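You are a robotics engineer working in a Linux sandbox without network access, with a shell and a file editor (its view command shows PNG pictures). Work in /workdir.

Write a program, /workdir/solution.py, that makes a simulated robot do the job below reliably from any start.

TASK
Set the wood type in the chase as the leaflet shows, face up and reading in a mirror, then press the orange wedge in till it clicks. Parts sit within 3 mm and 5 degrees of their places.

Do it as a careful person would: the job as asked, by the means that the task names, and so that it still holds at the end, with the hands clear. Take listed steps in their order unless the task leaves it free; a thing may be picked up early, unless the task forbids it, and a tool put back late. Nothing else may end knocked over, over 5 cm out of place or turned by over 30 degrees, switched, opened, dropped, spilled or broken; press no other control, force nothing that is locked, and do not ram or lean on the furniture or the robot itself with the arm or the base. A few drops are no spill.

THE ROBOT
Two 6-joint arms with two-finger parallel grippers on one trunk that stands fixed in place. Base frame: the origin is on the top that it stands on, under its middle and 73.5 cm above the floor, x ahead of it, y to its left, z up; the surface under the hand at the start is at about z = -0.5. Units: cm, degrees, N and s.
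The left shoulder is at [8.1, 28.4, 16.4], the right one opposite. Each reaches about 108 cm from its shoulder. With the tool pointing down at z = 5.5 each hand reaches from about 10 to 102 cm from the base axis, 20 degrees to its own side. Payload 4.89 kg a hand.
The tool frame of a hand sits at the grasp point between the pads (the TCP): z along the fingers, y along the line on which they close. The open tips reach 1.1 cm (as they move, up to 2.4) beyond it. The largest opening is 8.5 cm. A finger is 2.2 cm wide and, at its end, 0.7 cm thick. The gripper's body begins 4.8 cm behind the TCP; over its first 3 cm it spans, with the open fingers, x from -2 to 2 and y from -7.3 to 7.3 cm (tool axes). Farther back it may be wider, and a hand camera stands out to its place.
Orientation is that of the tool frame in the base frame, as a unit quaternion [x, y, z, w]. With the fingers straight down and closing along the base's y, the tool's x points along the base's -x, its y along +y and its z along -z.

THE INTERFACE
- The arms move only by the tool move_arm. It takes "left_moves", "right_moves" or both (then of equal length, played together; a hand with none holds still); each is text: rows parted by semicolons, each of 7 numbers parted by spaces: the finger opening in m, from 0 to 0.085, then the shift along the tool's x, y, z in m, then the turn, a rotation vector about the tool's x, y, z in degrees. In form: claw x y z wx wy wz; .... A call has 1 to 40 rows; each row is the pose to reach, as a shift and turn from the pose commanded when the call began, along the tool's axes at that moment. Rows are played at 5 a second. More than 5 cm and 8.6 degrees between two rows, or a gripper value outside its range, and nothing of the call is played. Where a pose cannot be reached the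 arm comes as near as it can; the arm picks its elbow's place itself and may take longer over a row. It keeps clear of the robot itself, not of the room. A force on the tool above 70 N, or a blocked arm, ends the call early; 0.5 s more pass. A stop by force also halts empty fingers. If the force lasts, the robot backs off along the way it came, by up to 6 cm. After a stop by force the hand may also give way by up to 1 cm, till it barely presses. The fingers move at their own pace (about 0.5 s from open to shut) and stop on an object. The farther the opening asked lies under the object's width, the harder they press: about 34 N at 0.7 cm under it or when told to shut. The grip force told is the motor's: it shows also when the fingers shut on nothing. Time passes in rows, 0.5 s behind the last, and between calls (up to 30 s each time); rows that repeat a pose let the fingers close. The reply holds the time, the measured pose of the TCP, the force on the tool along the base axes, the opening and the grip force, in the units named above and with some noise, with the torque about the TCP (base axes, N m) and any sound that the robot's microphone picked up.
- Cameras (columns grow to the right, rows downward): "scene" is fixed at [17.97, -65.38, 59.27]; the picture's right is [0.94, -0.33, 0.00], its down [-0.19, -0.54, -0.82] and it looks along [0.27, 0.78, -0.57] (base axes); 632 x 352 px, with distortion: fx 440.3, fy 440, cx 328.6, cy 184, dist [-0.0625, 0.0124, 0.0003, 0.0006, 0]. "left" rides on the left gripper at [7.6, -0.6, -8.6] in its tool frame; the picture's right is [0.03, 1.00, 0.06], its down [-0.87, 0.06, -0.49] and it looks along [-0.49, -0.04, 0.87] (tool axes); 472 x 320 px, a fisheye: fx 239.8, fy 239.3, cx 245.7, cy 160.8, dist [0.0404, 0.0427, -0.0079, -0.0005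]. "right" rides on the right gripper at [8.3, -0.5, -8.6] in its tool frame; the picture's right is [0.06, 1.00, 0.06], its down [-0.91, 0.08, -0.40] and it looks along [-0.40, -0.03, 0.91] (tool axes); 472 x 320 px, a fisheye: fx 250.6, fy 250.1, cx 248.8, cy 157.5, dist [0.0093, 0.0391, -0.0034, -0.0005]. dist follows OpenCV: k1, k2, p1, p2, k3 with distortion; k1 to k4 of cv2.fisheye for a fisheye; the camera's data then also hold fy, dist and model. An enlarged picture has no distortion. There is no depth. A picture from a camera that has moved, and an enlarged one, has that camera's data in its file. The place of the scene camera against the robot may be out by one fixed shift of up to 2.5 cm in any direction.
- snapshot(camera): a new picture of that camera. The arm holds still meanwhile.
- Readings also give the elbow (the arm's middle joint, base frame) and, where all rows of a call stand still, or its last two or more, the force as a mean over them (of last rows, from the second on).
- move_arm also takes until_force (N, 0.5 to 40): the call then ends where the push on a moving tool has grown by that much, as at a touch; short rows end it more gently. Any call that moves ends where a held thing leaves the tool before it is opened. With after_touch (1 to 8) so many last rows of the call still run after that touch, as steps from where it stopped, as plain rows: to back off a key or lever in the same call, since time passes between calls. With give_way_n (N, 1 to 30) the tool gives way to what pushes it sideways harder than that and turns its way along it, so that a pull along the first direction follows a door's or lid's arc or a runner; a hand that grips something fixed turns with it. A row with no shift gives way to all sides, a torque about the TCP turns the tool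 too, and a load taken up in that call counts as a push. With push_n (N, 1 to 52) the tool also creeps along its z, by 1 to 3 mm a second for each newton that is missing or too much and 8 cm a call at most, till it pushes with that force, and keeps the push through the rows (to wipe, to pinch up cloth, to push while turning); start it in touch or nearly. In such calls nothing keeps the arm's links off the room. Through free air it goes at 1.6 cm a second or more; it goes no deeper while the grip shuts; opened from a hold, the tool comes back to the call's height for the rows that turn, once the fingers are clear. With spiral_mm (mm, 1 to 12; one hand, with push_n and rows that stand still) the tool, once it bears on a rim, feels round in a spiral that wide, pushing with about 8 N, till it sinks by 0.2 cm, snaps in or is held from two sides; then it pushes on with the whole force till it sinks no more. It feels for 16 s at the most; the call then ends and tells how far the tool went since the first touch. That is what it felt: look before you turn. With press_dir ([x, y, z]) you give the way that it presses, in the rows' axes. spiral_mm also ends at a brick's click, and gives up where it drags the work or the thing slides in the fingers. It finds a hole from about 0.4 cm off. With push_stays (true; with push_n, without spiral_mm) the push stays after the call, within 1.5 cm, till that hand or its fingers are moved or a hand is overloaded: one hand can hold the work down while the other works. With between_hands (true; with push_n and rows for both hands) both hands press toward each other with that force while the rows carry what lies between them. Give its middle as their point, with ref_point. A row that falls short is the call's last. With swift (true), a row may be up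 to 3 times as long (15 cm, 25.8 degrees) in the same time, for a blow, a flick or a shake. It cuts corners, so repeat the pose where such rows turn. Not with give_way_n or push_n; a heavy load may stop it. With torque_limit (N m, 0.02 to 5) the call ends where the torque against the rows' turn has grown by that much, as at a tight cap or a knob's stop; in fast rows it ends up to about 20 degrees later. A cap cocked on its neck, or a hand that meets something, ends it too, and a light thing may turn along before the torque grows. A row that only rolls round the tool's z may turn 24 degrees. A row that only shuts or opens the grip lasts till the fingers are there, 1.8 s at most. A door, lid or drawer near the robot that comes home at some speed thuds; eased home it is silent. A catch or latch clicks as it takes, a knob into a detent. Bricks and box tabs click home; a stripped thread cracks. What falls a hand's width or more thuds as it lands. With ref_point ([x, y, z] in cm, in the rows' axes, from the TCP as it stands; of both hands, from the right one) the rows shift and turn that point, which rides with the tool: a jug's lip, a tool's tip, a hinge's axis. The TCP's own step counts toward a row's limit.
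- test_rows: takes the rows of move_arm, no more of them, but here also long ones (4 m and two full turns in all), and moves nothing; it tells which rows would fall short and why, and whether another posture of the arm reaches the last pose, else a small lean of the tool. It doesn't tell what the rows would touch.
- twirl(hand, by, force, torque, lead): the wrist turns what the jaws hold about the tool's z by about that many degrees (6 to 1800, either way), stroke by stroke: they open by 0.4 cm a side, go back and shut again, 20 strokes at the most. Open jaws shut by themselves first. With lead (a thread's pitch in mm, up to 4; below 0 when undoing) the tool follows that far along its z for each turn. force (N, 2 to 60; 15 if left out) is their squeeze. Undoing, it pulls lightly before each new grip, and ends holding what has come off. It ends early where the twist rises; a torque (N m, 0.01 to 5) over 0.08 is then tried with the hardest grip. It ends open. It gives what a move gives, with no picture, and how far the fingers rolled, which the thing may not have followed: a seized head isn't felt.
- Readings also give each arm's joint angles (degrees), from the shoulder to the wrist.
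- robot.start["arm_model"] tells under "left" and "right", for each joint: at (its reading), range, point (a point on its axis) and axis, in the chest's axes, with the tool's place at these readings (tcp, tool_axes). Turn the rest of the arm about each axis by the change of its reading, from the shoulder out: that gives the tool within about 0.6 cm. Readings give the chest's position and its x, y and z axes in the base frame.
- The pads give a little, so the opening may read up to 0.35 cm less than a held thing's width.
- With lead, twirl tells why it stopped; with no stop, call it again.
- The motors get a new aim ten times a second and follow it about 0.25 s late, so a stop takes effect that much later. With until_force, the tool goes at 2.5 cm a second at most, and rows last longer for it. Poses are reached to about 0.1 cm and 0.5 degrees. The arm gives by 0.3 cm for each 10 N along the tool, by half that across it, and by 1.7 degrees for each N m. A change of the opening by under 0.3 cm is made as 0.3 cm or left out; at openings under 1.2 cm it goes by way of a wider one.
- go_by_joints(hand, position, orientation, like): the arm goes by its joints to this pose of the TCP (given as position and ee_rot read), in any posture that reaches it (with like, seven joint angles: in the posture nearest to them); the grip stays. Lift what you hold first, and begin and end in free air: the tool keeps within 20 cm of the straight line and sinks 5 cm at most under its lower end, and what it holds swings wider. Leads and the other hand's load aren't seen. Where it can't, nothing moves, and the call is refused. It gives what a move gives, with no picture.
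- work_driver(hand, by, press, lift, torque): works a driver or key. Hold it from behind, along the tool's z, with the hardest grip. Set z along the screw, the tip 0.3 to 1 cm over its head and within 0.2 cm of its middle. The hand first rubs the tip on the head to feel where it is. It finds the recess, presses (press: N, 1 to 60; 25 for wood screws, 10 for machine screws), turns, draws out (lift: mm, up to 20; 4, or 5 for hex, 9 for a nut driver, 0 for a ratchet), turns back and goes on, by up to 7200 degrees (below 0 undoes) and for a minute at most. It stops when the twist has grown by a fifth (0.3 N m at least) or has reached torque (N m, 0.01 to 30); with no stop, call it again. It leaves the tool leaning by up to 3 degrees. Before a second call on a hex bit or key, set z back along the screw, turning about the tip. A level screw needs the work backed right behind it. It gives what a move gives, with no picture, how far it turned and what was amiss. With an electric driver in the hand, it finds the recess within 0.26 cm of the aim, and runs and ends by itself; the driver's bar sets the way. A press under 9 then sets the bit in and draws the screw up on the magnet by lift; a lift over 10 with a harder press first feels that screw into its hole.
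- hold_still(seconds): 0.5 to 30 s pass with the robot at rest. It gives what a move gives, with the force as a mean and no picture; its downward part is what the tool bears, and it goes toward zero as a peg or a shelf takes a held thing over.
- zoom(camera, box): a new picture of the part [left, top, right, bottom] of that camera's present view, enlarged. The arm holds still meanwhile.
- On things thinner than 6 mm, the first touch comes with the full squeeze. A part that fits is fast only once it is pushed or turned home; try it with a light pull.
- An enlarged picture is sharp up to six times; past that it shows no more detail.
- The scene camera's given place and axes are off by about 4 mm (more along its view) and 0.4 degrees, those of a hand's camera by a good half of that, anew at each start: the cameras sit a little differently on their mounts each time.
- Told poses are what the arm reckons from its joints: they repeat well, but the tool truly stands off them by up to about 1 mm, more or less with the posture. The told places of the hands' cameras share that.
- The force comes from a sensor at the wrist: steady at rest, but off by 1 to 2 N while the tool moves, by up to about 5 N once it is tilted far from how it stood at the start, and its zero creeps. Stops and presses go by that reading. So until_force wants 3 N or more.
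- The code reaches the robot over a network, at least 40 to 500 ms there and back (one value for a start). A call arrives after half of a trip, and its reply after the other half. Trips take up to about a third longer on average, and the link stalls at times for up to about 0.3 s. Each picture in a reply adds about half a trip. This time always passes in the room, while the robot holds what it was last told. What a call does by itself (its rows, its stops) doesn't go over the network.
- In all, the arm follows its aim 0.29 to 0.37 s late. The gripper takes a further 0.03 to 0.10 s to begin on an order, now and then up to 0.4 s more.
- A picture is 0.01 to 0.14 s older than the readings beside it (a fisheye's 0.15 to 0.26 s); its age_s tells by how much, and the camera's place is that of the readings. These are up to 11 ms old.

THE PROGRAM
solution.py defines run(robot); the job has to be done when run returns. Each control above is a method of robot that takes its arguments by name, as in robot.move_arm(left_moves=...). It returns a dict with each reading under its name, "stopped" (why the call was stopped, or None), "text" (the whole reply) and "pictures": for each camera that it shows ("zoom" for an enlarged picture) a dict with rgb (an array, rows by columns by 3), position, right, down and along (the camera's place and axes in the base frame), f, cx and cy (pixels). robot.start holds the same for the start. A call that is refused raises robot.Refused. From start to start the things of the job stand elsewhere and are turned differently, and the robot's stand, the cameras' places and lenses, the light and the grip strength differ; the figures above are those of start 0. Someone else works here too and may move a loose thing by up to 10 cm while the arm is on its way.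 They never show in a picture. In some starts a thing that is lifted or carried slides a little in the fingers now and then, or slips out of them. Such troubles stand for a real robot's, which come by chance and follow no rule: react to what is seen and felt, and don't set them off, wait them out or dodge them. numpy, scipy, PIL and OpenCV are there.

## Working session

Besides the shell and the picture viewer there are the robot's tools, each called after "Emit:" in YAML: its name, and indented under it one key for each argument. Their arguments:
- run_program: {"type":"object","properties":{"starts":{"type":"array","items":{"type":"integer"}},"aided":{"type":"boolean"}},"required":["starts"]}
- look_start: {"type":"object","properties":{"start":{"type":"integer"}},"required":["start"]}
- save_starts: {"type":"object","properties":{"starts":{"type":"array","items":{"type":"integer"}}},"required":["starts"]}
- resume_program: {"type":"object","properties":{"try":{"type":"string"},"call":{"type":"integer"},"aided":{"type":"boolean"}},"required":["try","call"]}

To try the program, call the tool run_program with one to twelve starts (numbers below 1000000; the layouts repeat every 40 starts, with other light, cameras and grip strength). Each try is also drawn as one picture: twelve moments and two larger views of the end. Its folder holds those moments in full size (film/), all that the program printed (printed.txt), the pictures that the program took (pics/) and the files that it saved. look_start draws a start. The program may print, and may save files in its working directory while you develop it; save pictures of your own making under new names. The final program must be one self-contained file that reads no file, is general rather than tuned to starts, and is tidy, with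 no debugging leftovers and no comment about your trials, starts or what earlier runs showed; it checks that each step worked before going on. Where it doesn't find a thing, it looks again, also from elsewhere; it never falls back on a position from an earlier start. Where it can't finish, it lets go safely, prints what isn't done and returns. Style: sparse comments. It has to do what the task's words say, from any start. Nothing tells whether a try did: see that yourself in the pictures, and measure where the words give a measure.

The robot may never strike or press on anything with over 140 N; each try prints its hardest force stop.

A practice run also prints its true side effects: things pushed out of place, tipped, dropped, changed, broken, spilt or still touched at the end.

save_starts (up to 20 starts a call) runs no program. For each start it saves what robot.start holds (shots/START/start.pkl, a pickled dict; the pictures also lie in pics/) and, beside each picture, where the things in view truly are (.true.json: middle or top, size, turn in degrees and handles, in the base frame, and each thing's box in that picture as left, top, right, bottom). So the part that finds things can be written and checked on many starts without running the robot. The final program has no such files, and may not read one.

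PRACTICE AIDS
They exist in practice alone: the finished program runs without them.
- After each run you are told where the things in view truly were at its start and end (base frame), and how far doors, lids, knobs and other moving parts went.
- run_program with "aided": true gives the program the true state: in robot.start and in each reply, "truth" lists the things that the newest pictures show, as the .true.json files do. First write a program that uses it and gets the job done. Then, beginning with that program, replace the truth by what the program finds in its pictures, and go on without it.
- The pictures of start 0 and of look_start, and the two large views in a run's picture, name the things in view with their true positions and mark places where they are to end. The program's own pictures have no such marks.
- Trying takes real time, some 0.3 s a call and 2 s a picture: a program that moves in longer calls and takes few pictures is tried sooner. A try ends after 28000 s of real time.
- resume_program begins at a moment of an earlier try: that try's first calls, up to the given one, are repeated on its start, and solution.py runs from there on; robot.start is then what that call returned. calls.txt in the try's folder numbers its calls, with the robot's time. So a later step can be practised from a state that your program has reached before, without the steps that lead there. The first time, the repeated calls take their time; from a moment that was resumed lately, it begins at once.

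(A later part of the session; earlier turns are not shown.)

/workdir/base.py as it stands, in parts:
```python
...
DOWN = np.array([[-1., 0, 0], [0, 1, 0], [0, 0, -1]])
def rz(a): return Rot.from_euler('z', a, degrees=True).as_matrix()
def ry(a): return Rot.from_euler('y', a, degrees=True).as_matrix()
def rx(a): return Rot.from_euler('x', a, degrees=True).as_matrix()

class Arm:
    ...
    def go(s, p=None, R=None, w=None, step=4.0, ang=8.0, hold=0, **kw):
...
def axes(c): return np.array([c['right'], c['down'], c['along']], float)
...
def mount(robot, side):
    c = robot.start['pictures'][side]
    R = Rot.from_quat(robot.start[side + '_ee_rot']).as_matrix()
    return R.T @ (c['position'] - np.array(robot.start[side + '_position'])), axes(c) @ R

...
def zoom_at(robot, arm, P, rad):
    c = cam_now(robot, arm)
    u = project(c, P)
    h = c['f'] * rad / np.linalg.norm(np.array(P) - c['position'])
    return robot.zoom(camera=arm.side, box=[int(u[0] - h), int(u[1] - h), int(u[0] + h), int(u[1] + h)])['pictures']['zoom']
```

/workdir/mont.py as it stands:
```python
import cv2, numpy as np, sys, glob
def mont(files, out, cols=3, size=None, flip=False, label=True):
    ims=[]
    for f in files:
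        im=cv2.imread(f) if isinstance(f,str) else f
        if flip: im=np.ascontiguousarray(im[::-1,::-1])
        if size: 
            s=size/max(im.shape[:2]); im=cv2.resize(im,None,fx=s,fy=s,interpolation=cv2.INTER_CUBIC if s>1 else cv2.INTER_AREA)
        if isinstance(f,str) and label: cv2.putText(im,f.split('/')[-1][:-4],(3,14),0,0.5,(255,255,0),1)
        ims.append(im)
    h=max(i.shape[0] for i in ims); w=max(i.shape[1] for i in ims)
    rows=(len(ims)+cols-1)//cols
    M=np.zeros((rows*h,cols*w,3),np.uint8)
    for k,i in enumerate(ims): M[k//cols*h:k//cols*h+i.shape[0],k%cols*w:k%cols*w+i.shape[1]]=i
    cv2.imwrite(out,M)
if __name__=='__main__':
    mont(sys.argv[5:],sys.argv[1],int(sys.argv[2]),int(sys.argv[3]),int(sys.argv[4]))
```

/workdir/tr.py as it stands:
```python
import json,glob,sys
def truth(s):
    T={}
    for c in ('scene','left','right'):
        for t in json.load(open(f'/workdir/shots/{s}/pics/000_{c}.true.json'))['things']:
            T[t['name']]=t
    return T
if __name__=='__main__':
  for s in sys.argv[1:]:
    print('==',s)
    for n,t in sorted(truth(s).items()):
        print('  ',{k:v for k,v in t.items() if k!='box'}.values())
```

View /workdir/v/a.png

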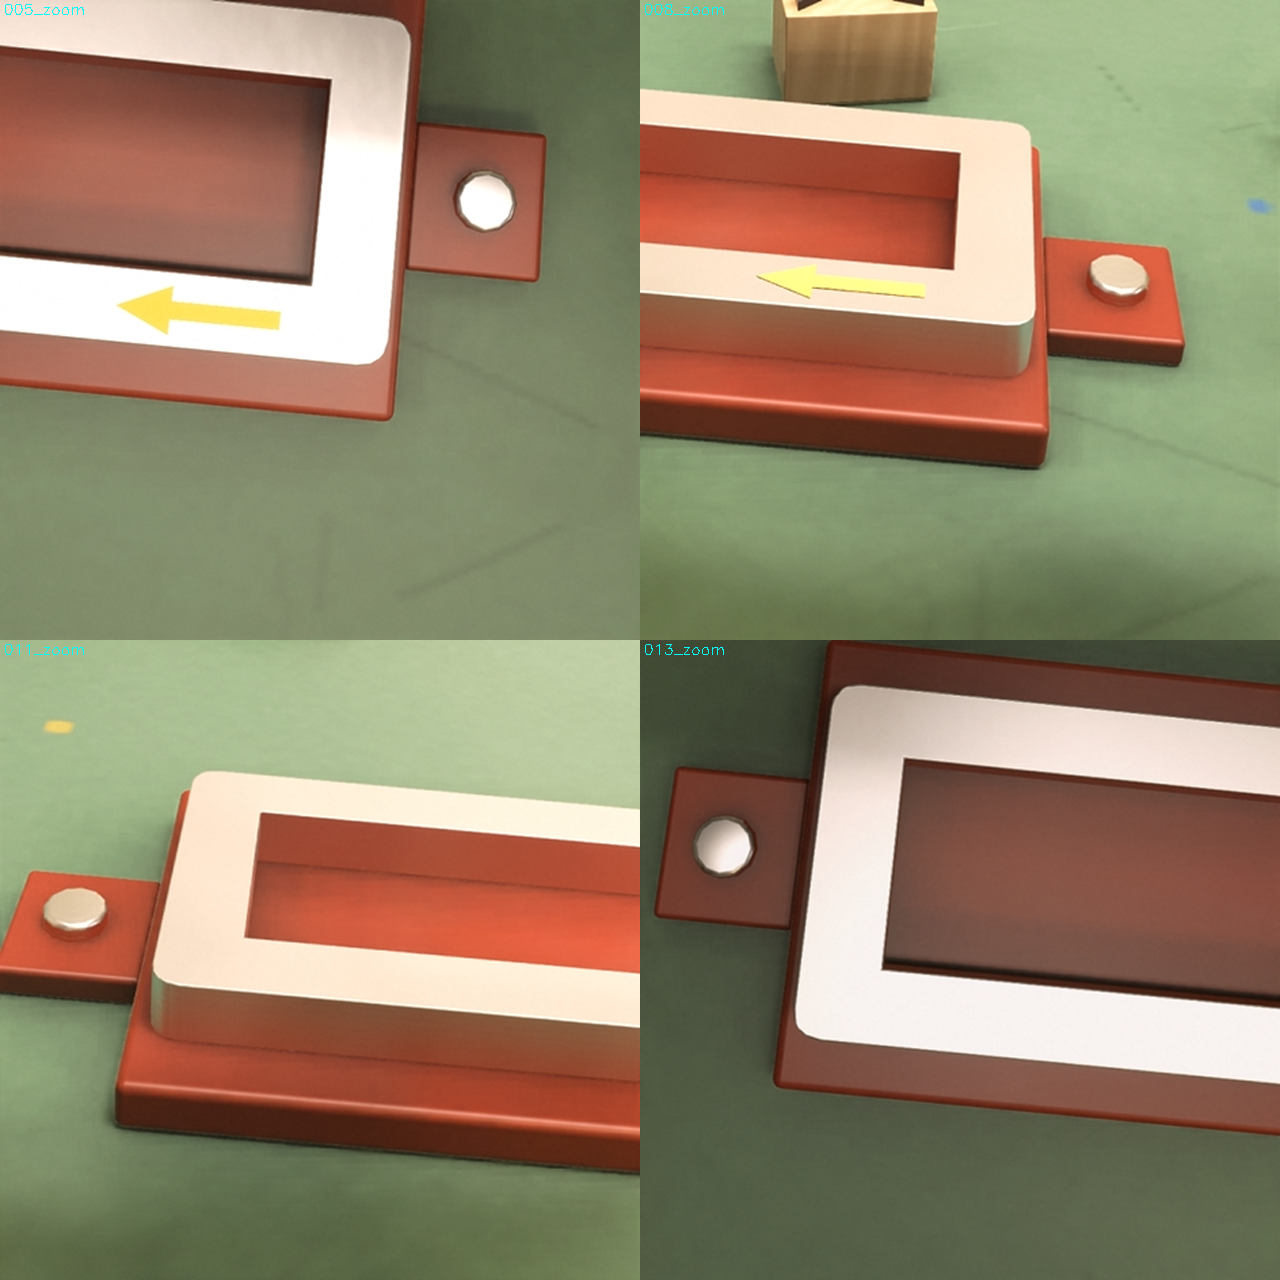

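View /workdir/v/b.png

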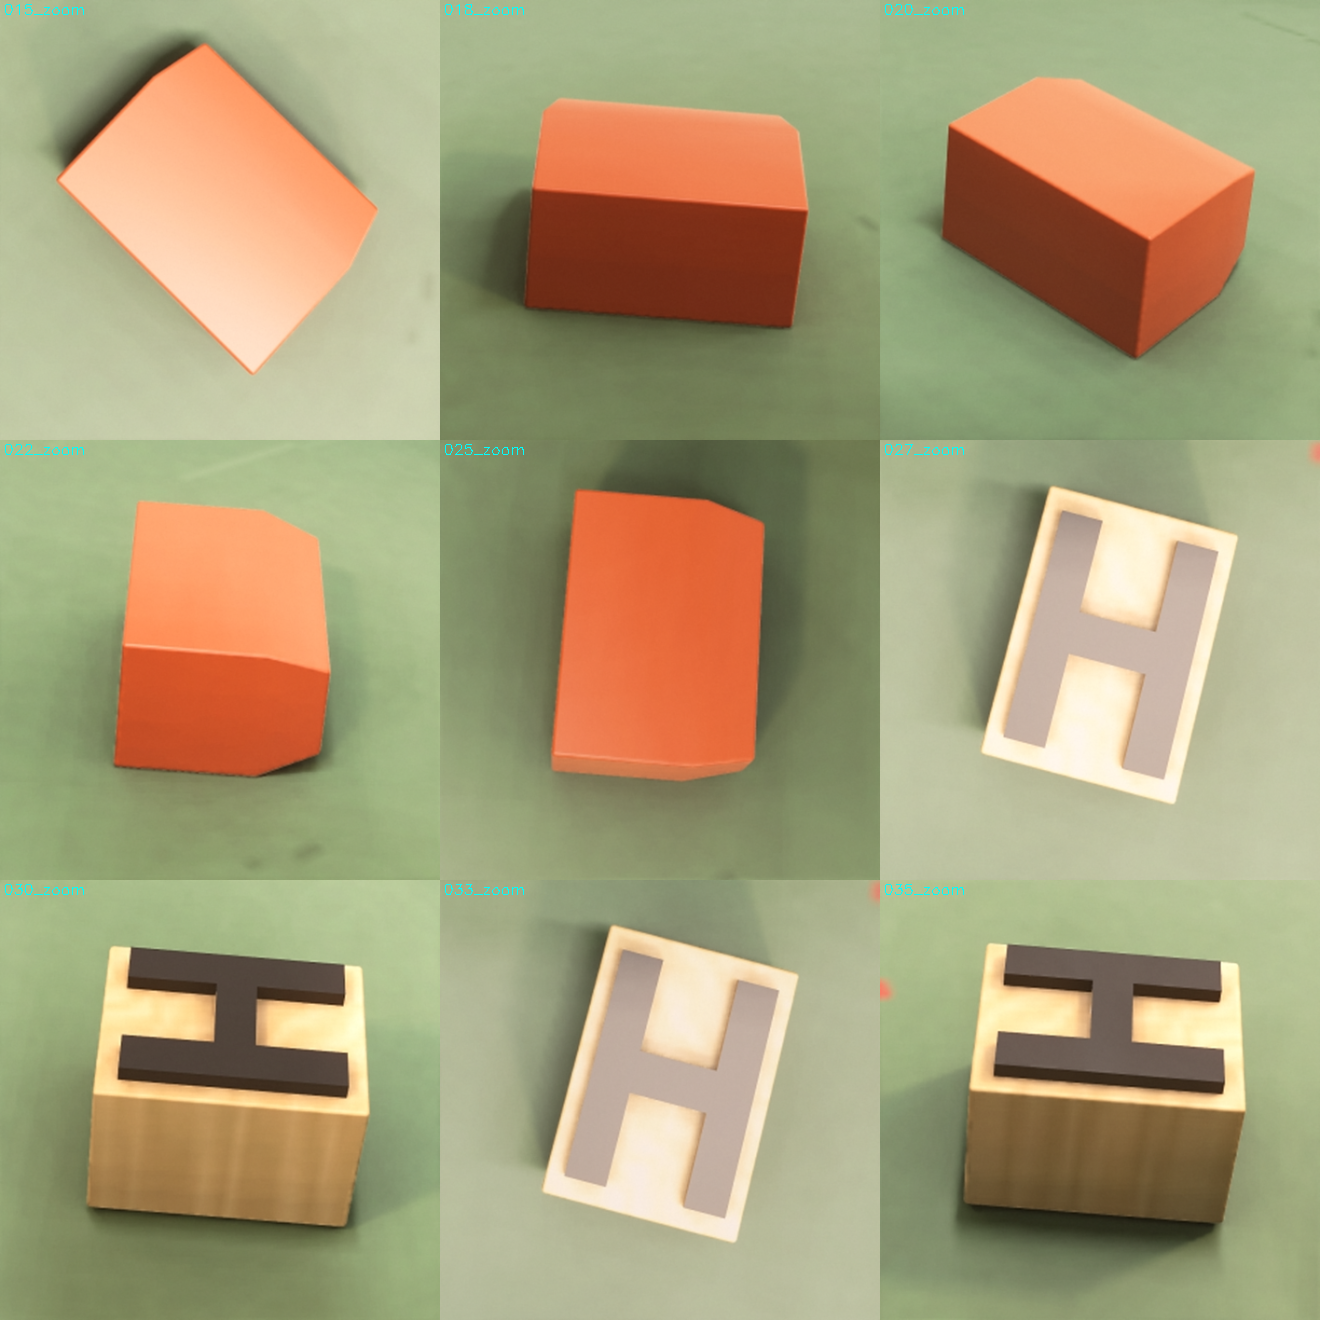

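```bash
cd /workdir; cat > tri.py <<'E'
import json, numpy as np, cv2
from base import *
def load(run,n,cam='zoom'):
    c=json.load(open(f'/workdir/runs/{run}/pics/{n:03d}_{cam}.json'))
    c['rgb']=cv2.imread(f'/workdir/runs/{run}/pics/{n:03d}_{cam}.png')[...,::-1].copy()
    for k in ('position','right','down','along'): c[k]=np.array(c[k])
    return c
def ray(c,u):
    d=axes(c).T@np.array([(u[0]-c['cx'])/c['f'],(u[1]-c['cy'])/c['f'],1]); return d/np.linalg.norm(d)
def tri(obs):
    A=np.zeros((3,3));b=np.zeros(3)
    for c,u in obs:
        d=ray(c,u);M=np.eye(3)-np.outer(d,d);A+=M;b+=M@c['position']
    P=np.linalg.solve(A,b)
    return P,[np.linalg.norm(np.cross(P-c['position'],ray(c,u))).round(3) for c,u in obs]
def onz(c,u,z):
    d=ray(c,u); return c['position']+d*(z-c['position'][2])/d[2]
E
cat > t1.py <<'E'
from tri import *
np.set_printoptions(precision=3,suppress=True)
r='005_start0'
C={n:load(r,n) for n in (5,8,11,13,15,18,20,22,25,27,30,33,35)}
def U(x,y,S): return (471-((x%S+.5)*472/S-.5),471-((y%S+.5)*472/S-.5))
def T(name,S,*o):
    P,e=tri([(C[n],U(x,y,S)) for n,x,y in o]); print(name,P,e); return P
a=T('R far',640,(5,332,80),(8,960,153)); b=T('R near',640,(5,312,285),(8,953,270))
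c=T('L far',640,(13,904,758),(11,260,813)); d=T('L near',640,(13,882,970),(11,245,937))
print(np.linalg.norm(a-b),np.linalg.norm(c-d),np.linalg.norm(a-c),np.linalg.norm(b-d))
T('R screw',640,(5,485,201),(8,1118,274));T('L screw',640,(13,724,846),(11,74,908))
T('base R near',640,(5,392,418),(8,1047,428));T('base L near',640,(13,776,1086),(11,119,1082))
T('arrow tip',640,(5,117,305),(8,757,277))
for z in (0.2,0.3,0.4,0.5): print(z,onz(C[8],U(955,200,640),z),onz(C[11],U(258,861,640),z))
for z in (-0.5,): print(z,onz(C[8],U(1043,467,640),z),onz(C[11],U(117,1127,640),z))
w1=T('w top1',440,(15,58,180),(18,533,189),(20,949,126),(22,138,502),(25,576,491))
w2=T('w top2',440,(15,253,374),(18,807,210),(20,1151,240),(22,124,646),(25,554,755))
w3=T('w b1',440,(15,205,44),(18,559,99),(20,1082,80),(22,319,539),(25,764,524))
w4=T('w b2',440,(15,378,210),(18,780,116),(20,1254,170),(22,329,673),(25,754,758))
w5=T('w c1',440,(15,154,77),(18,544,111),(20,1037,78),(22,267,511),(25,708,501))
w6=T('w c2',440,(15,350,268),(18,798,133),(22,269,659))
w7=T('w low2',440,(18,792,326),(20,1137,358),(22,115,765),(25,553,770))
print([np.linalg.norm(p-q).round(2) for p,q in ((w1,w2),(w3,w4),(w5,w6),(w1,w5),(w2,w6),(w2,w7))])
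T('H1',440,(27,1051,487),(33,611,926),(30,361,967),(35,970,1090))
T('H2',440,(27,1237,535),(33,798,974),(30,369,1113),(35,988,944))
T('H3',440,(27,1175,804),(33,736,1242),(30,94,1093),(35,1238,964))
T('H4',440,(27,982,752),(33,543,1191),(30,111,947),(35,1245,1110))
T('Hl',440,(27,1217,551),(33,778,990),(30,349,1082),(35,1008,945))
E
python3 t1.py
```

```text
R far [31.509 -7.986  1.348] [np.float64(0.011), np.float64(0.011)]
R near [28.386 -7.899  1.369] [np.float64(0.012), np.float64(0.012)]
L far [32.033 14.017  1.362] [np.float64(0.008), np.float64(0.008)]
L near [28.888 14.084  1.412] [np.float64(0.007), np.float64(0.007)]
3.1245549191240416 3.145922752188639 22.009620147912248 21.989378079486563
R screw [ 29.873 -10.68    0.307] [np.float64(0.028), np.float64(0.028)]
L screw [30.531 16.806  0.338] [np.float64(0.025), np.float64(0.025)]
base R near [26.421 -9.334  0.309] [np.float64(0.011), np.float64(0.011)]
base L near [27.001 15.59   0.392] [np.float64(0.014), np.float64(0.014)]
arrow tip [27.899 -5.033  1.385] [np.float64(0.01), np.float64(0.01)]
0.2 [31.72  -8.003  0.2  ] [32.262 13.981  0.2  ]
0.3 [31.584 -7.996  0.3  ] [32.132 13.981  0.3  ]
0.4 [31.448 -7.989  0.4  ] [32.001 13.981  0.4  ]
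0.5 [31.312 -7.982  0.5  ] [31.87 13.98  0.5 ]
-0.5 [26.472 -9.382 -0.5  ] [27.043 15.624 -0.5  ]
w top1 [43.745 16.236  1.228] [np.float64(0.041), np.float64(0.147), np.float64(0.047), np.float64(0.05), np.float64(0.134)]
w top2 [41.829 13.907  1.221] [np.float64(0.045), np.float64(0.162), np.float64(0.061), np.float64(0.05), np.float64(0.148)]
w b1 [45.401 14.675  0.986] [np.float64(0.036), np.float64(0.15), np.float64(0.056), np.float64(0.051), np.float64(0.138)]
w b2 [43.661 12.588  0.98 ] [np.float64(0.041), np.float64(0.169), np.float64(0.048), np.float64(0.034), np.float64(0.164)]
w c1 [44.969 15.237  1.233] [np.float64(0.034), np.float64(0.157), np.float64(0.045), np.float64(0.067), np.float64(0.14)]
w c2 [42.996 12.867  1.218] [np.float64(0.077), np.float64(0.12), np.float64(0.062)]
w low2 [41.797 13.906 -0.333] [np.float64(0.154), np.float64(0.056), np.float64(0.054), np.float64(0.166)]
[np.float64(3.02), np.float64(2.72), np.float64(3.08), np.float64(1.58), np.float64(1.56), np.float64(1.55)]
H1 [21.728  1.724  1.876] [np.float64(0.083), np.float64(0.07), np.float64(0.078), np.float64(0.21)]
H2 [21.335 -0.429  1.902] [np.float64(0.086), np.float64(0.079), np.float64(0.071), np.float64(0.22)]
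H3 [18.384  0.108  1.884] [np.float64(0.093), np.float64(0.092), np.float64(0.07), np.float64(0.231)]
H4 [18.783  2.262  1.884] [np.float64(0.095), np.float64(0.088), np.float64(0.07), np.float64(0.229)]
Hl [21.134 -0.18   2.131] [np.float64(0.088), np.float64(0.081), np.float64(0.074), np.float64(0.224)]
```

```bash
cd /workdir; cat > st2.py <<'E'
from tr import *
import numpy as np, pickle
from base import mount
np.set_printoptions(precision=1,suppress=True,linewidth=200)
class Rb: pass
for s in range(40):
    T=truth(s)
    d=pickle.load(open(f'shots/{s}/start.pkl','rb'))
    B={n:t for n,t in T.items() if ('type block' in n and n[7:9] not in('e ','l ')) or 'wedge' in n}
    P=np.array([t['centre'] for t in B.values()])
    bl=np.array(d['arm_model']['left']['point'][0]);br=np.array(d['arm_model']['right']['point'][0])
    dl=np.linalg.norm(P[:,:2]-bl[:2],axis=1);dr=np.linalg.norm(P[:,:2]-br[:2],axis=1)
    r=Rb();r.start=d
    ml=mount(r,'left');mr=mount(r,'right')
    print(s,bl,br,np.array(d['chest position']),'dl',np.array([dl.min(),dl.max()]),'dr',np.array([dr.min(),dr.max()]),'d0',np.linalg.norm(P[:,:2],axis=1).min().round(1),'c',P.mean(0)[:2],ml[0],mr[0],np.degrees(np.arcsin([ml[1][2,0],mr[1][2,0]])),round(d['pictures']['left']['f']),round(d['pictures']['right']['f']),d['pictures']['left']['model'][0], d['pictures']['scene']['position'])
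E
python3 st2.py
```

```text
0 [ 6. 42.  0.] [  6. -42.   0.] [-0.   0.  16.4] dl [23.5 70.1] dr [34.4 74.4] d0 20.0 c [30.3  4.3] [ 7.5 -0.5 -8.6] [ 8.3 -0.6 -8.6] [-29.2 -23.7] 240 251 f [ 18.  -65.4  59.3]
1 [ 6. 42.  0.] [  6. -42.   0.] [-0.   0.  16.4] dl [15.7 65.6] dr [35.1 83.9] d0 13.8 c [23.8  8. ] [ 7.9 -0.2 -8. ] [ 8.   0.3 -8.4] [-22.9 -24.3] 228 234 f [  2.3  12.9 105.2]
2 [ 6. 42.  0.] [  6. -42.   0.] [ 0.   0.  16.4] dl [31.8 63.3] dr [34.2 77.4] d0 25.0 c [34.   1.9] [ 7.4 -0.  -8.2] [ 7.5 -0.3 -8.2] [-26.3 -25.6] 251 231 f [ 16.6 -95.2  43.3]
3 [ 6. 42.  0.] [  6. -42.   0.] [-0.  -0.  16.4] dl [22.9 60.8] dr [29.3 77. ] d0 14.8 c [23.1  2.7] [ 7.4  0.2 -8.3] [ 8.3  0.  -8.2] [-25.1 -27.3] 249 231 f [ 12.4 -63.4  62.8]
4 [ 6. 42.  0.] [  6. -42.   0.] [ 0.   0.  16.4] dl [10.7 54.2] dr [30.  87.8] d0 14.4 c [25.5 14.9] [ 7.4  0.4 -8.4] [ 8.1 -0.2 -8.2] [-21.3 -27.1] 254 242 f [  4.5   5.1 103.2]
5 [ 6. 42.  0.] [  6. -42.   0.] [ 0.   0.  16.4] dl [17.8 61.8] dr [25.7 74.9] d0 13.0 c [24.2  6.7] [ 8.   0.1 -8.2] [ 8.3  0.4 -8.5] [-30.  -26.5] 239 250 f [ 3.8 -6.2 99.5]
6 [ 6. 42.  0.] [  6. -42.   0.] [-0.  -0.  16.4] dl [18.  41.2] dr [ 63.6 117.5] d0 31.2 c [34.3 43. ] [ 7.4  0.6 -8. ] [ 7.4 -0.7 -8.2] [-27.6 -22.7] 231 241 f [-13.3 -12.1  69.9]
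7 [ 6. 42.  0.] [  6. -42.   0.] [ 0.  -0.  16.4] dl [30.3 67.8] dr [33.6 87.2] d0 20.3 c [34.9  8.2] [ 7.6  0.6 -8.4] [ 7.7 -0.5 -8.5] [-29.3 -28.4] 231 231 f [-1.4  5.2 93.9]
8 [ 6. 42.  0.] [  6. -42.   0.] [ 0.   0.  16.4] dl [22.  68.3] dr [22.4 91. ] d0 22.4 c [31.6 11.7] [ 7.6 -0.3 -8.4] [ 8.   0.2 -8.3] [-28.7 -20.8] 244 232 f [13.5 38.8 95.6]
9 [ 6. 42.  0.] [  6. -42.   0.] [-0.  -0.  16.4] dl [23.3 70.3] dr [15.3 75.4] d0 15.2 c [31.2  6.1] [ 8.4 -0.  -8.5] [ 8.1  0.  -8.1] [-26.  -22.3] 237 244 f [-3.6 -0.9 97.4]
10 [ 6. 42.  0.] [  6. -42.   0.] [ 0.  -0.  16.4] dl [38.5 71. ] dr [26.4 71.8] d0 14.2 c [31.1 -2.7] [ 7.6  0.  -8. ] [ 7.8 -0.2 -8.5] [-26.9 -23.9] 260 245 f [  1.5 -11.6  95.2]
11 [ 6. 42.  0.] [  6. -42.   0.] [-0.  -0.  16.4] dl [14.7 63.4] dr [31.1 85.5] d0 8.4 c [23.9  4.9] [ 8.4  0.7 -8.6] [ 8.  -0.6 -8.6] [-24.9 -28.2] 232 238 f [  5.  -61.5  58.5]
12 [ 6. 42.  0.] [  6. -42.   0.] [ 0.  -0.  16.4] dl [11.4 53.2] dr [ 76.2 124.1] d0 47.2 c [36.8 55.1] [ 7.6  0.1 -8.3] [ 8.3  0.5 -8. ] [-26.1 -29.8] 259 244 f [ 17.6  75.9 103. ]
13 [ 6. 42.  0.] [  6. -42.   0.] [ 0.   0.  16.4] dl [16.7 49.7] dr [ 44.4 100.7] d0 19.8 c [24.5 21.3] [ 7.8  0.  -8.2] [ 7.8  0.5 -8.6] [-23.8 -27.5] 253 261 f [-28.1 -32.9  41.4]
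14 [ 6. 42.  0.] [  6. -42.   0.] [ 0.   0.  16.4] dl [18.6 57. ] dr [42.7 91.3] d0 12.7 c [30.1 16.8] [ 7.7  0.5 -8.3] [ 7.8  0.3 -8.7] [-30.3 -26.4] 257 244 f [-17.5 -25.1  62.4]
15 [ 6. 42.  0.] [  6. -42.   0.] [-0.  -0.  16.4] dl [18.2 45.6] dr [51.7 96.8] d0 20.9 c [33.5 26.7] [ 7.6  0.2 -8.1] [ 8.5 -0.5 -8.5] [-28.6 -25.7] 228 244 f [ -2.3 -16.9  76.8]
16 [ 6. 42.  0.] [  6. -42.   0.] [ 0.  -0.  16.4] dl [14.  65.4] dr [24.8 76.7] d0 19.5 c [31.8  6.2] [ 7.5  0.6 -8.2] [ 8.3  0.2 -8.7] [-22.2 -26.1] 223 227 f [ 8.7 26.9 98. ]
17 [ 6. 42.  0.] [  6. -42.   0.] [ 0.   0.  16.4] dl [23.9 70.5] dr [20.5 78.6] d0 22.5 c [29.4 -2.7] [ 7.5 -0.  -8.4] [ 7.9 -0.7 -8.1] [-26.8 -29.6] 246 256 f [-13.8   3.1 140.6]
18 [ 6. 42.  0.] [  6. -42.   0.] [-0.  -0.  16.4] dl [16.3 45.6] dr [ 67.2 112.4] d0 31.2 c [36.  42.6] [ 7.8 -0.4 -8.3] [ 8.2  0.2 -8.2] [-24.6 -24.5] 234 236 f [ -0.6 -41.9 100.9]
19 [ 6. 42.  0.] [  6. -42.   0.] [ 0.  -0.  16.4] dl [24.7 59.7] dr [44.3 92.2] d0 17.2 c [33.6 15.3] [ 8.  -0.  -8.3] [ 7.9 -0.1 -8.6] [-27.9 -26.6] 237 250 f [ -8.7 -20.   84. ]
20 [ 6. 42.  0.] [  6. -42.   0.] [ 0.   0.  16.4] dl [21.9 69.1] dr [37.5 77.5] d0 16.0 c [29.9  7.7] [ 8.3  0.5 -8.6] [ 8.5 -0.5 -8.4] [-24.  -25.4] 229 251 f [  9.2   4.7 101.8]
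21 [ 6. 42.  0.] [  6. -42.   0.] [-0.   0.  16.4] dl [16.6 60.8] dr [40.4 81.8] d0 11.3 c [28.3 13.2] [ 8.   0.6 -8.1] [ 8.4 -0.5 -8.2] [-26.9 -29.4] 244 248 f [ 10.8 -54.9  63.4]
22 [ 6. 42.  0.] [  6. -42.   0.] [ 0.   0.  16.4] dl [22.4 60.6] dr [31.4 92.5] d0 24.9 c [34.6 12.6] [ 8.3  0.3 -8.5] [ 8.4 -0.4 -8.2] [-25.8 -29.3] 237 227 f [  8.4 -13.5  96.3]
23 [ 6. 42.  0.] [  6. -42.   0.] [ 0.  -0.  16.4] dl [20.5 68.4] dr [31.3 66.3] d0 15.1 c [30.8  2. ] [ 8.1  0.  -8.6] [ 7.8 -0.4 -8.1] [-29.9 -27.1] 241 238 f [ 0.9 12.1 94.7]
24 [ 6. 42.  0.] [  6. -42.   0.] [ 0.  -0.  16.4] dl [17.9 75.9] dr [20.3 81.7] d0 17.7 c [31.4 -1.8] [ 8.1  0.4 -8.4] [ 7.5 -0.6 -8.3] [-21.9 -24.1] 231 240 f [ 1.8  0.5 99.5]
25 [ 6. 42.  0.] [  6. -42.   0.] [-0.   0.  16.4] dl [15.  61.4] dr [24.1 71.6] d0 12.5 c [15.6  3.3] [ 7.9  0.2 -8.2] [ 7.9 -0.2 -8.1] [-24.8 -24.3] 248 249 f [-6.3  7.9 97.8]
26 [ 6. 42.  0.] [  6. -42.   0.] [ 0.  -0.  16.4] dl [20.9 62.9] dr [31.3 68.5] d0 14.1 c [23.3  7.8] [ 7.4 -0.4 -8.1] [ 8.5  0.4 -8.4] [-27.7 -28.7] 240 239 f [-58.5 -57.6  73.5]
27 [ 6. 42.  0.] [  6. -42.   0.] [-0.  -0.  16.4] dl [16.1 62.6] dr [24.3 87.4] d0 16.3 c [26.7 13.2] [ 8.3  0.1 -8.6] [ 7.7 -0.6 -8.5] [-23.1 -24.4] 236 246 f [  8.2 -55.3  64.7]
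28 [ 6. 42.  0.] [  6. -42.   0.] [ 0.  -0.  16.4] dl [27.7 70.3] dr [30.1 73.5] d0 19.9 c [29.6  2.1] [ 7.7 -0.  -8.6] [ 8.2 -0.5 -8.1] [-21.4 -29.7] 234 226 f [  7.  -65.8  57.1]
29 [ 6. 42.  0.] [  6. -42.   0.] [-0.   0.  16.4] dl [14.9 63.5] dr [34.1 88.2] d0 20.9 c [27.2 17.5] [ 7.7  0.6 -8.2] [ 8.1 -0.  -8.8] [-28.6 -25.2] 248 249 f [ 10.7 -89.3  90.6]
30 [ 6. 42.  0.] [  6. -42.   0.] [ 0.   0.  16.4] dl [32.5 63.2] dr [38.2 86.6] d0 15.5 c [36.   7.9] [ 7.4  0.2 -8.3] [ 8.  -0.5 -8.6] [-26.9 -30.2] 245 232 f [ 13.6 -58.9  56.8]
31 [ 6. 42.  0.] [  6. -42.   0.] [ 0.   0.  16.4] dl [15.4 59.3] dr [ 85.5 122.7] d0 48.7 c [40.2 55.8] [ 8.2 -0.1 -8.6] [ 7.8 -0.7 -8.5] [-24.2 -24.5] 241 219 f [ 4.6 99.  83.8]
32 [ 6. 42.  0.] [  6. -42.   0.] [ 0.   0.  16.4] dl [12.2 68.2] dr [26.9 82.8] d0 13.3 c [26.6  4.9] [ 7.9 -0.5 -8.1] [ 8.  -0.1 -8.2] [-29.4 -25. ] 247 236 f [ 15.4 -81.3  63.1]
33 [ 6. 42.  0.] [  6. -42.   0.] [-0.  -0.  16.4] dl [16.7 59.4] dr [36.7 70.4] d0 14.4 c [27.2  5.7] [ 7.4  0.5 -8.2] [ 7.5 -0.6 -8. ] [-23.9 -22.2] 242 230 f [ 10.5 -64.4  47.7]
34 [ 6. 42.  0.] [  6. -42.   0.] [-0.  -0.  16.4] dl [14.7 63.6] dr [32.5 79.5] d0 12.4 c [28.1  2.9] [ 8.1  0.4 -8.4] [ 7.8  0.2 -8.6] [-25.5 -27.3] 252 247 f [ -3.1  -6.1 110.6]
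35 [ 6. 42.  0.] [  6. -42.   0.] [ 0.   0.  16.4] dl [19. 62.] dr [34.4 78.2] d0 21.5 c [29.1 14.2] [ 8.3  0.3 -8.6] [ 8.2 -0.2 -8.7] [-29.4 -26. ] 232 228 f [  6.5 -33.   85.5]
36 [ 6. 42.  0.] [  6. -42.   0.] [ 0.  -0.  16.4] dl [20.3 47.5] dr [ 64.1 122.9] d0 31.1 c [35.7 42.1] [ 7.5 -0.4 -8.4] [ 8.4 -0.3 -8.4] [-24.9 -24.8] 229 255 f [-11.2  -3.2  77. ]
37 [ 6. 42.  0.] [  6. -42.   0.] [-0.   0.  16.4] dl [17.2 58.7] dr [38.4 81.2] d0 15.9 c [31.5 11.2] [ 8.  -0.2 -8.2] [ 7.9 -0.1 -8.7] [-24.5 -25.3] 228 234 f [ -6.2 -28.9  89.4]
38 [ 6. 42.  0.] [  6. -42.   0.] [ 0.   0.  16.4] dl [12.5 47.2] dr [ 65.8 117.7] d0 40.0 c [38.4 44.3] [ 8.3  0.2 -8.5] [ 8.4  0.1 -8.6] [-21.9 -27.8] 247 256 f [-44.6 -37.8  84.7]
39 [ 6. 42.  0.] [  6. -42.   0.] [ 0.   0.  16.4] dl [23.3 56.6] dr [34.2 78. ] d0 15.3 c [25.2  8.2] [ 8.   0.3 -8.1] [ 8.4 -0.1 -8.5] [-27.8 -22.3] 255 253 f [ 9.9 13.5 99. ]
```

Emit:
save_starts:
  starts: [40,41,44,80,84,1000,1004,46,86,500006]

```text
shots/40: start.pkl, pics/000_scene.true.json, pics/000_right.true.json, pics/000_left.true.json
shots/41: start.pkl, pics/000_scene.true.json, pics/000_right.true.json, pics/000_left.true.json
shots/44: start.pkl, pics/000_scene.true.json, pics/000_right.true.json, pics/000_left.true.json
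shots/80: start.pkl, pics/000_scene.true.json, pics/000_right.true.json, pics/000_left.true.json
shots/84: start.pkl, pics/000_scene.true.json, pics/000_right.true.json, pics/000_left.true.json
shots/1000: start.pkl, pics/000_scene.true.json, pics/000_right.true.json, pics/000_left.true.json
shots/1004: start.pkl, pics/000_scene.true.json, pics/000_right.true.json, pics/000_left.true.json
shots/46: start.pkl, pics/000_scene.true.json, pics/000_right.true.json, pics/000_left.true.json
shots/86: start.pkl, pics/000_scene.true.json, pics/000_right.true.json, pics/000_left.true.json
shots/500006: start.pkl, pics/000_scene.true.json, pics/000_right.true.json, pics/000_left.true.json
```

```bash
cd /workdir; cat > t2.py <<'E'
from tr import *
import pickle
for g in ([0,40,80,1000],[4,44,84,1004],[6,46,86,500006]):
    for s in g:
        T=truth(s); d=pickle.load(open(f'shots/{s}/start.pkl','rb'))
        print(s,[ (T[n]['centre'],T[n]['size'],T[n]['yaw']) for n in ('letter t type block','letter o type block','lock wedge') if n in T], d['left_position'], d['pictures']['scene']['position'])
E
python3 t2.py; python3 mont.py v/a.png 2 632 0 shots/{4,44,6,46,86,500006}/pics/000_scene.png
```

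```text
0 [([18.0, 9.9, 0.7], [2.0, 3.0, 2.3], 50.0), ([19.5, 22.8, 0.7], [2.4, 3.0, 2.3], -113.0), ([43.6, 14.4, 0.3], [1.6, 3.0, 2.3], -39.0)] [59.65, 36.87, 31.01] [ 17.97 -65.38  59.27]
40 [([18.0, 9.9, 0.7], [2.0, 3.0, 2.3], 50.0), ([19.5, 22.8, 0.7], [2.4, 3.0, 2.3], -113.0), ([43.6, 14.4, 0.3], [1.6, 3.0, 2.3], -39.0)] [42.91, 36.1, 24.38] [ 8.98 -5.47 96.65]
80 [([18.0, 9.9, 0.7], [2.0, 3.0, 2.3], 50.0), ([19.5, 22.8, 0.7], [2.4, 3.0, 2.3], -113.0), ([43.6, 14.4, 0.3], [1.6, 3.0, 2.3], -39.0)] [52.06, 33.19, 24.0] [ 8.43  0.31 97.23]
1000 [([18.0, 9.9, 0.7], [2.0, 3.0, 2.3], 50.0), ([19.5, 22.8, 0.7], [2.4, 3.0, 2.3], -113.0), ([43.6, 14.4, 0.3], [1.6, 3.0, 2.3], -39.0)] [46.16, 31.86, 33.24] [ 8.29 24.59 95.61]
4 [([5.9, 13.1, 0.4], [2.1, 3.1, 2.4], 31.0), ([16.3, 39.2, 0.4], [2.4, 3.1, 2.4], 95.0), ([21.0, -1.9, 0.0], [1.6, 3.1, 2.3], 166.0)] [44.29, 55.86, 29.9] [  4.5    5.09 103.21]
44 [([5.9, 13.1, 0.4], [2.1, 3.1, 2.4], 31.0), ([16.3, 39.2, 0.4], [2.4, 3.1, 2.4], 95.0), ([21.0, -1.9, 0.0], [1.6, 3.1, 2.3], 166.0)] [32.67, 45.58, 23.17] [-1.78 -0.46 97.34]
84 [([5.9, 13.1, 0.4], [2.1, 3.1, 2.4], 31.0), ([16.3, 39.2, 0.4], [2.4, 3.1, 2.4], 95.0), ([21.0, -1.9, 0.0], [1.6, 3.1, 2.3], 166.0)] [42.5, 50.27, 33.42] [-29.81 -26.98  74.22]
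1004 [([5.9, 13.1, 0.4], [2.1, 3.1, 2.4], 31.0), ([16.3, 39.2, 0.4], [2.4, 3.1, 2.4], 95.0), ([21.0, -1.9, 0.0], [1.6, 3.1, 2.3], 166.0)] [39.54, 49.97, 27.19] [-18.05 -23.54  81.52]
6 [([37.2, 57.6, 0.2], [2.0, 3.0, 2.3], -170.0), ([17.4, 25.9, 0.2], [2.3, 3.0, 2.3], -99.0), ([45.2, 49.9, -0.2], [1.6, 3.0, 2.2], -29.0)] [20.34, 79.85, 27.32] [-13.35 -12.14  69.9 ]
46 [([37.2, 57.5, 0.2], [2.0, 3.0, 2.3], -170.0), ([17.4, 25.9, 0.2], [2.3, 3.0, 2.3], -99.0), ([45.2, 49.9, -0.2], [1.6, 3.0, 2.2], -29.0)] [20.44, 79.17, 29.36] [-54.23 -43.01 126.4 ]
86 [([37.2, 57.5, 0.2], [2.0, 3.0, 2.3], -170.0), ([17.4, 25.9, 0.2], [2.3, 3.0, 2.3], -99.0), ([45.2, 49.9, -0.2], [1.6, 3.0, 2.2], -29.0)] [20.46, 79.05, 29.73] [25.93 74.84 95.67]
500006 [([37.2, 57.5, 0.2], [2.0, 3.0, 2.3], -170.0), ([17.4, 25.9, 0.2], [2.3, 3.0, 2.3], -99.0), ([45.2, 49.9, -0.2], [1.6, 3.0, 2.2], -29.0)] [20.46, 79.1, 31.44] [-125.08  -81.88   80.63]
```

View /workdir/v/a.png

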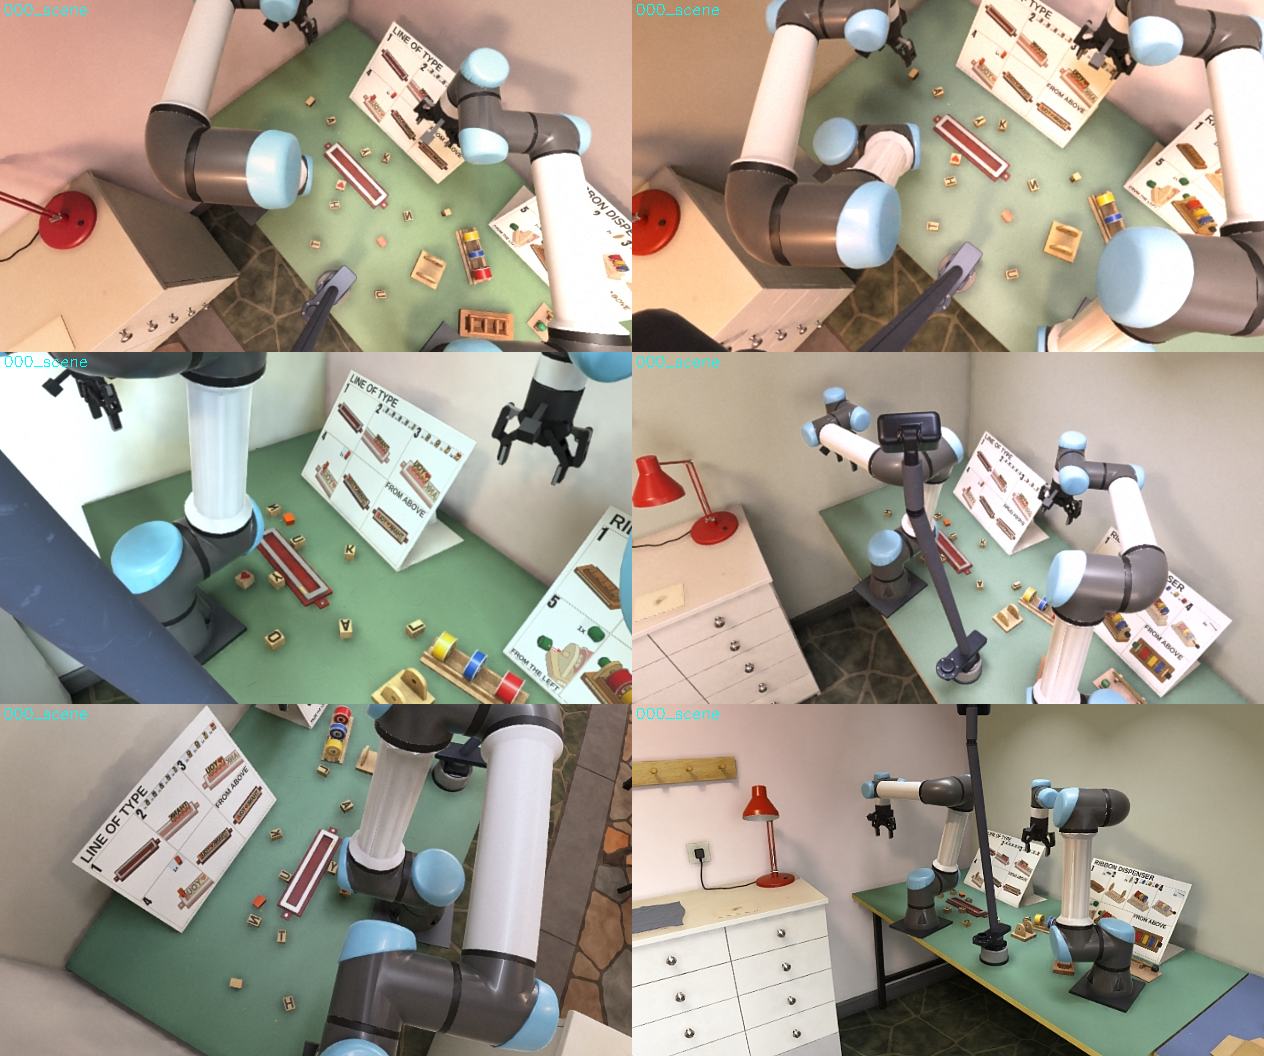

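```bash
cd /workdir; cat base.py > solution.py; cat >> solution.py <<'E'

def rows_to(A, p, R, w=5):
    d = A.R.T @ (np.array(p, float) - A.p)
    rv = Rot.from_matrix(A.R.T @ R).as_rotvec(degrees=True)
    return ' '.join('%.5f' % v for v in [w / 100, *(d / 100), *rv])

def run(robot):
    R = Arm(robot, 'right'); L = Arm(robot, 'left')
    R.go([62,-11,35]); R.go([35,-15,25])
    L.go([59,36,35]); L.go([35,35,25])
    o = robot.test_rows(right_moves=rows_to(R,[30,0,3],DOWN)); print(o)
    for p in ([14,0,3],[11,0,3],[8,0,3],[5,0,3],[0,-10,3],[0,-14,3],[16,-32,3],[18,-42,3],[22,-42,3],[26,-42,3],[25,10,3],[16.3,39.2,3]):
        for yaw in (0,179):
            o = robot.test_rows(right_moves=rows_to(R,[p[0],p[1],12],rz(yaw)@DOWN)+';'+rows_to(R,p,rz(yaw)@DOWN)); print(p,yaw,o['text'])
    R.go([35,-5,14], rz(90)@rx(0)@ry(-60)@DOWN)
    L.go([35,25,12], DOWN, w=3)
    robot.snapshot(camera='right')
    zoom_at(robot,R,[32,25,18],12)
    print(L.last['text'])
    L.go([35,25,12], rz(90)@DOWN, w=3)
    zoom_at(robot,R,[35,25,18],12)
    L.go([35,25,12], DOWN, w=0)
    zoom_at(robot,R,[35,25,12],4)
    L.go([35,25,12], rz(90)@DOWN, w=0)
    zoom_at(robot,R,[35,25,12],4)
    L.go([35,25,12], rz(90)@DOWN, w=3)
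    zoom_at(robot,R,[35,25,12],4)
    print(L.last['text'])
    L.go([35,25,12], rz(90)@DOWN, w=5)
    zoom_at(robot,R,[35,25,12],4)
    R.go([30,-10,25], DOWN)
    R.go([30,-10,25], rz(150)@ry(-35)@DOWN)
    robot.snapshot(camera='right')
    R.go([30,0,25], rz(110)@ry(-35)@DOWN)
    robot.snapshot(camera='right')
E
```

```text
(no output)
```

Emit:
run_program:
  starts: [0]

```text
start 0: the program ran to its end; ended at 42 s after 48 calls; force stops 0; side effects: none; picture: runs/007_start0/film.png
truly, at the start (base frame, cm): letter t type block middle [18.0, 9.9, 0.7], turned 50.0 degrees; letter h type block middle [20.0, 1.0, 0.7], turned -100.0 degrees; letter a type block middle [30.5, 28.2, 0.7], turned -50.0 degrees; letter n type block middle [34.4, -16.6, 0.7], turned 19.0 degrees; letter k type block middle [36.4, -5.6, 0.7], turned 14.0 degrees; heart type block middle [28.3, -15.8, 0.7], turned 62.0 degrees; letter y type block middle [26.9, 21.3, 0.7], turned -56.0 degrees; letter o type block middle [19.5, 22.8, 0.7], turned -113.0 degrees; letter u type block middle [45.3, -16.1, 0.7], turned 36.0 degrees; lock wedge middle [43.6, 14.4, 0.3], turned -39.0 degrees; type leaflet middle [61.7, 0.0, 11.8], turned -87.0 degrees; letter l type block middle [41.3, -27.3, 0.6], turned -107.0 degrees; letter e type block middle [40.3, 30.1, 0.7], turned -54.0 degrees; yellow ribbon spool middle [35.2, -33.7, 3.5], turned 119.0 degrees; blue ribbon spool middle [37.8, -38.3, 3.3], turned -61.0 degrees; spool rest middle [38.0, -38.6, 0.5], turned -61.0 degrees
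truly, at the end (base frame, cm): letter t type block middle [18.0, 9.9, 0.7], turned 50.0 degrees; letter h type block middle [20.0, 1.0, 0.7], turned -100.0 degrees; letter a type block middle [30.5, 28.2, 0.7], turned -50.0 degrees; letter n type block middle [34.4, -16.6, 0.7], turned 19.0 degrees; letter k type block middle [36.4, -5.6, 0.7], turned 14.0 degrees; heart type block middle [28.3, -15.8, 0.7], turned 62.0 degrees; letter y type block middle [26.9, 21.3, 0.7], turned -56.0 degrees; letter o type block middle [19.5, 22.8, 0.7], turned -113.0 degrees; letter u type block middle [45.3, -16.1, 0.7], turned 36.0 degrees; lock wedge middle [43.6, 14.4, 0.3], turned -39.0 degrees; letter e type block middle [40.3, 30.1, 0.7], turned -54.0 degrees; type leaflet middle [61.7, 0.0, 11.8], turned -87.0 degrees; letter l type block middle [41.3, -27.3, 0.6], turned -107.0 degrees; yellow ribbon spool middle [35.2, -33.7, 3.5], turned 119.0 degrees; blue ribbon spool middle [37.8, -38.3, 3.3], turned -61.0 degrees
d fall short: row 2 (row 2: the arm would meet the robot's body; short by 4.1 cm and 0.0 degrees; no clear posture reaches the last pose from here; it does with the tool turned by [-15.0, 0.0, 0.0] degrees about the base axes)
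[26, -42, 3] 179 right hand would fall short: row 1, 2 (row 1: joint 6 at its end (1 is at the shoulder); short by 5.2 cm and 30.0 degrees; no clear posture reaches the last pose from here; it does with the tool turned by [-15.0, 0.0, 0.0] degrees about the base axes)
[25, 10, 3] 0 every row is in reach
[25, 10, 3] 179 every row is in reach
[16.3, 39.2, 3] 0 right hand would fall short: row 1, 2 (row 1: the arm would meet the other arm; short by 17.3 cm and 0.0 degrees; no clear posture reaches the last pose from here)
[16.3, 39.2, 3] 179 right hand would fall short: row 1, 2 (row 1: the arm would meet the other arm; short by 13.2 cm and 40.0 degrees; no clear posture reaches the last pose from here)
time_s: 17.0
left_position: [35.01, 24.97, 11.95]
left_ee_rot: [-0.001, 1.0, 0.002, 0.0]
left_ft_force: [0.1, 0.2, 0.0]
left_torque: [-0.03, 0.03, 0.02]
left_width: 3.0
left_gripper_force: 0.2
left_joint angles: [7.1, -16.7, 0.0, 139.0, 122.2, 90.2, 7.1]
left_elbow: [-6.19, 42.8, 57.11]
right_position: [34.99, -5.03, 14.04]
right_ee_rot: [-0.612, 0.613, 0.353, 0.356]
right_ft_force: [-0.7, 2.0, -2.3]
right_torque: [0.16, -0.04, -0.01]
right_width: 8.5
right_gripper_force: 0.1
right_joint angles: [5.1, 1.9, 0.0, 149.3, 160.4, 30.3, -79.6]
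right_elbow: [7.39, -41.2, 58.89]
left joints allow a turn about the tool's z of: [180.0, -160.0]
chest position: [-0.0, 0.01, 16.38]
chest axes: [[1.0, 0.0, 0.0], [0.0, 1.0, 0.0], [0.0, 0.0, 1.0]]
time_s: 29.5
left_position: [35.03, 24.99, 11.97]
left_ee_rot: [0.708, -0.706, -0.001, -0.001]
left_ft_force: [0.2, 0.4, 0.3]
left_mean force: [0.22, 0.36, 0.17]
left_torque: [-0.06, 0.04, 0.0]
left_width: 3.0
left_gripper_force: 0.1
left_joint angles: [7.0, -16.8, 0.0, 139.0, 122.2, 90.1, 97.3]
left_elbow: [-6.29, 42.8, 57.1]
right_position: [34.99, -5.03, 14.04]
right_ee_rot: [-0.612, 0.613, 0.353, 0.356]
right_ft_force: [-0.8, 1.7, -2.1]
right_mean force: [-0.79, 1.94, -2.28]
right_torque: [0.17, -0.04, -0.02]
right_width: 8.5
right_gripper_force: 0.1
right_joint angles: [5.0, 2.0, 0.0, 149.3, 160.4, 30.3, -79.6]
right_elbow: [7.39, -41.2, 58.89]
left joints allow a turn about the tool's z of: [270.0, -70.0]
chest position: [-0.0, 0.01, 16.38]
chest axes: [[1.0, 0.0, 0.0], [0.0, 1.0, 0.0], [0.0, 0.0, 1.0]]
```

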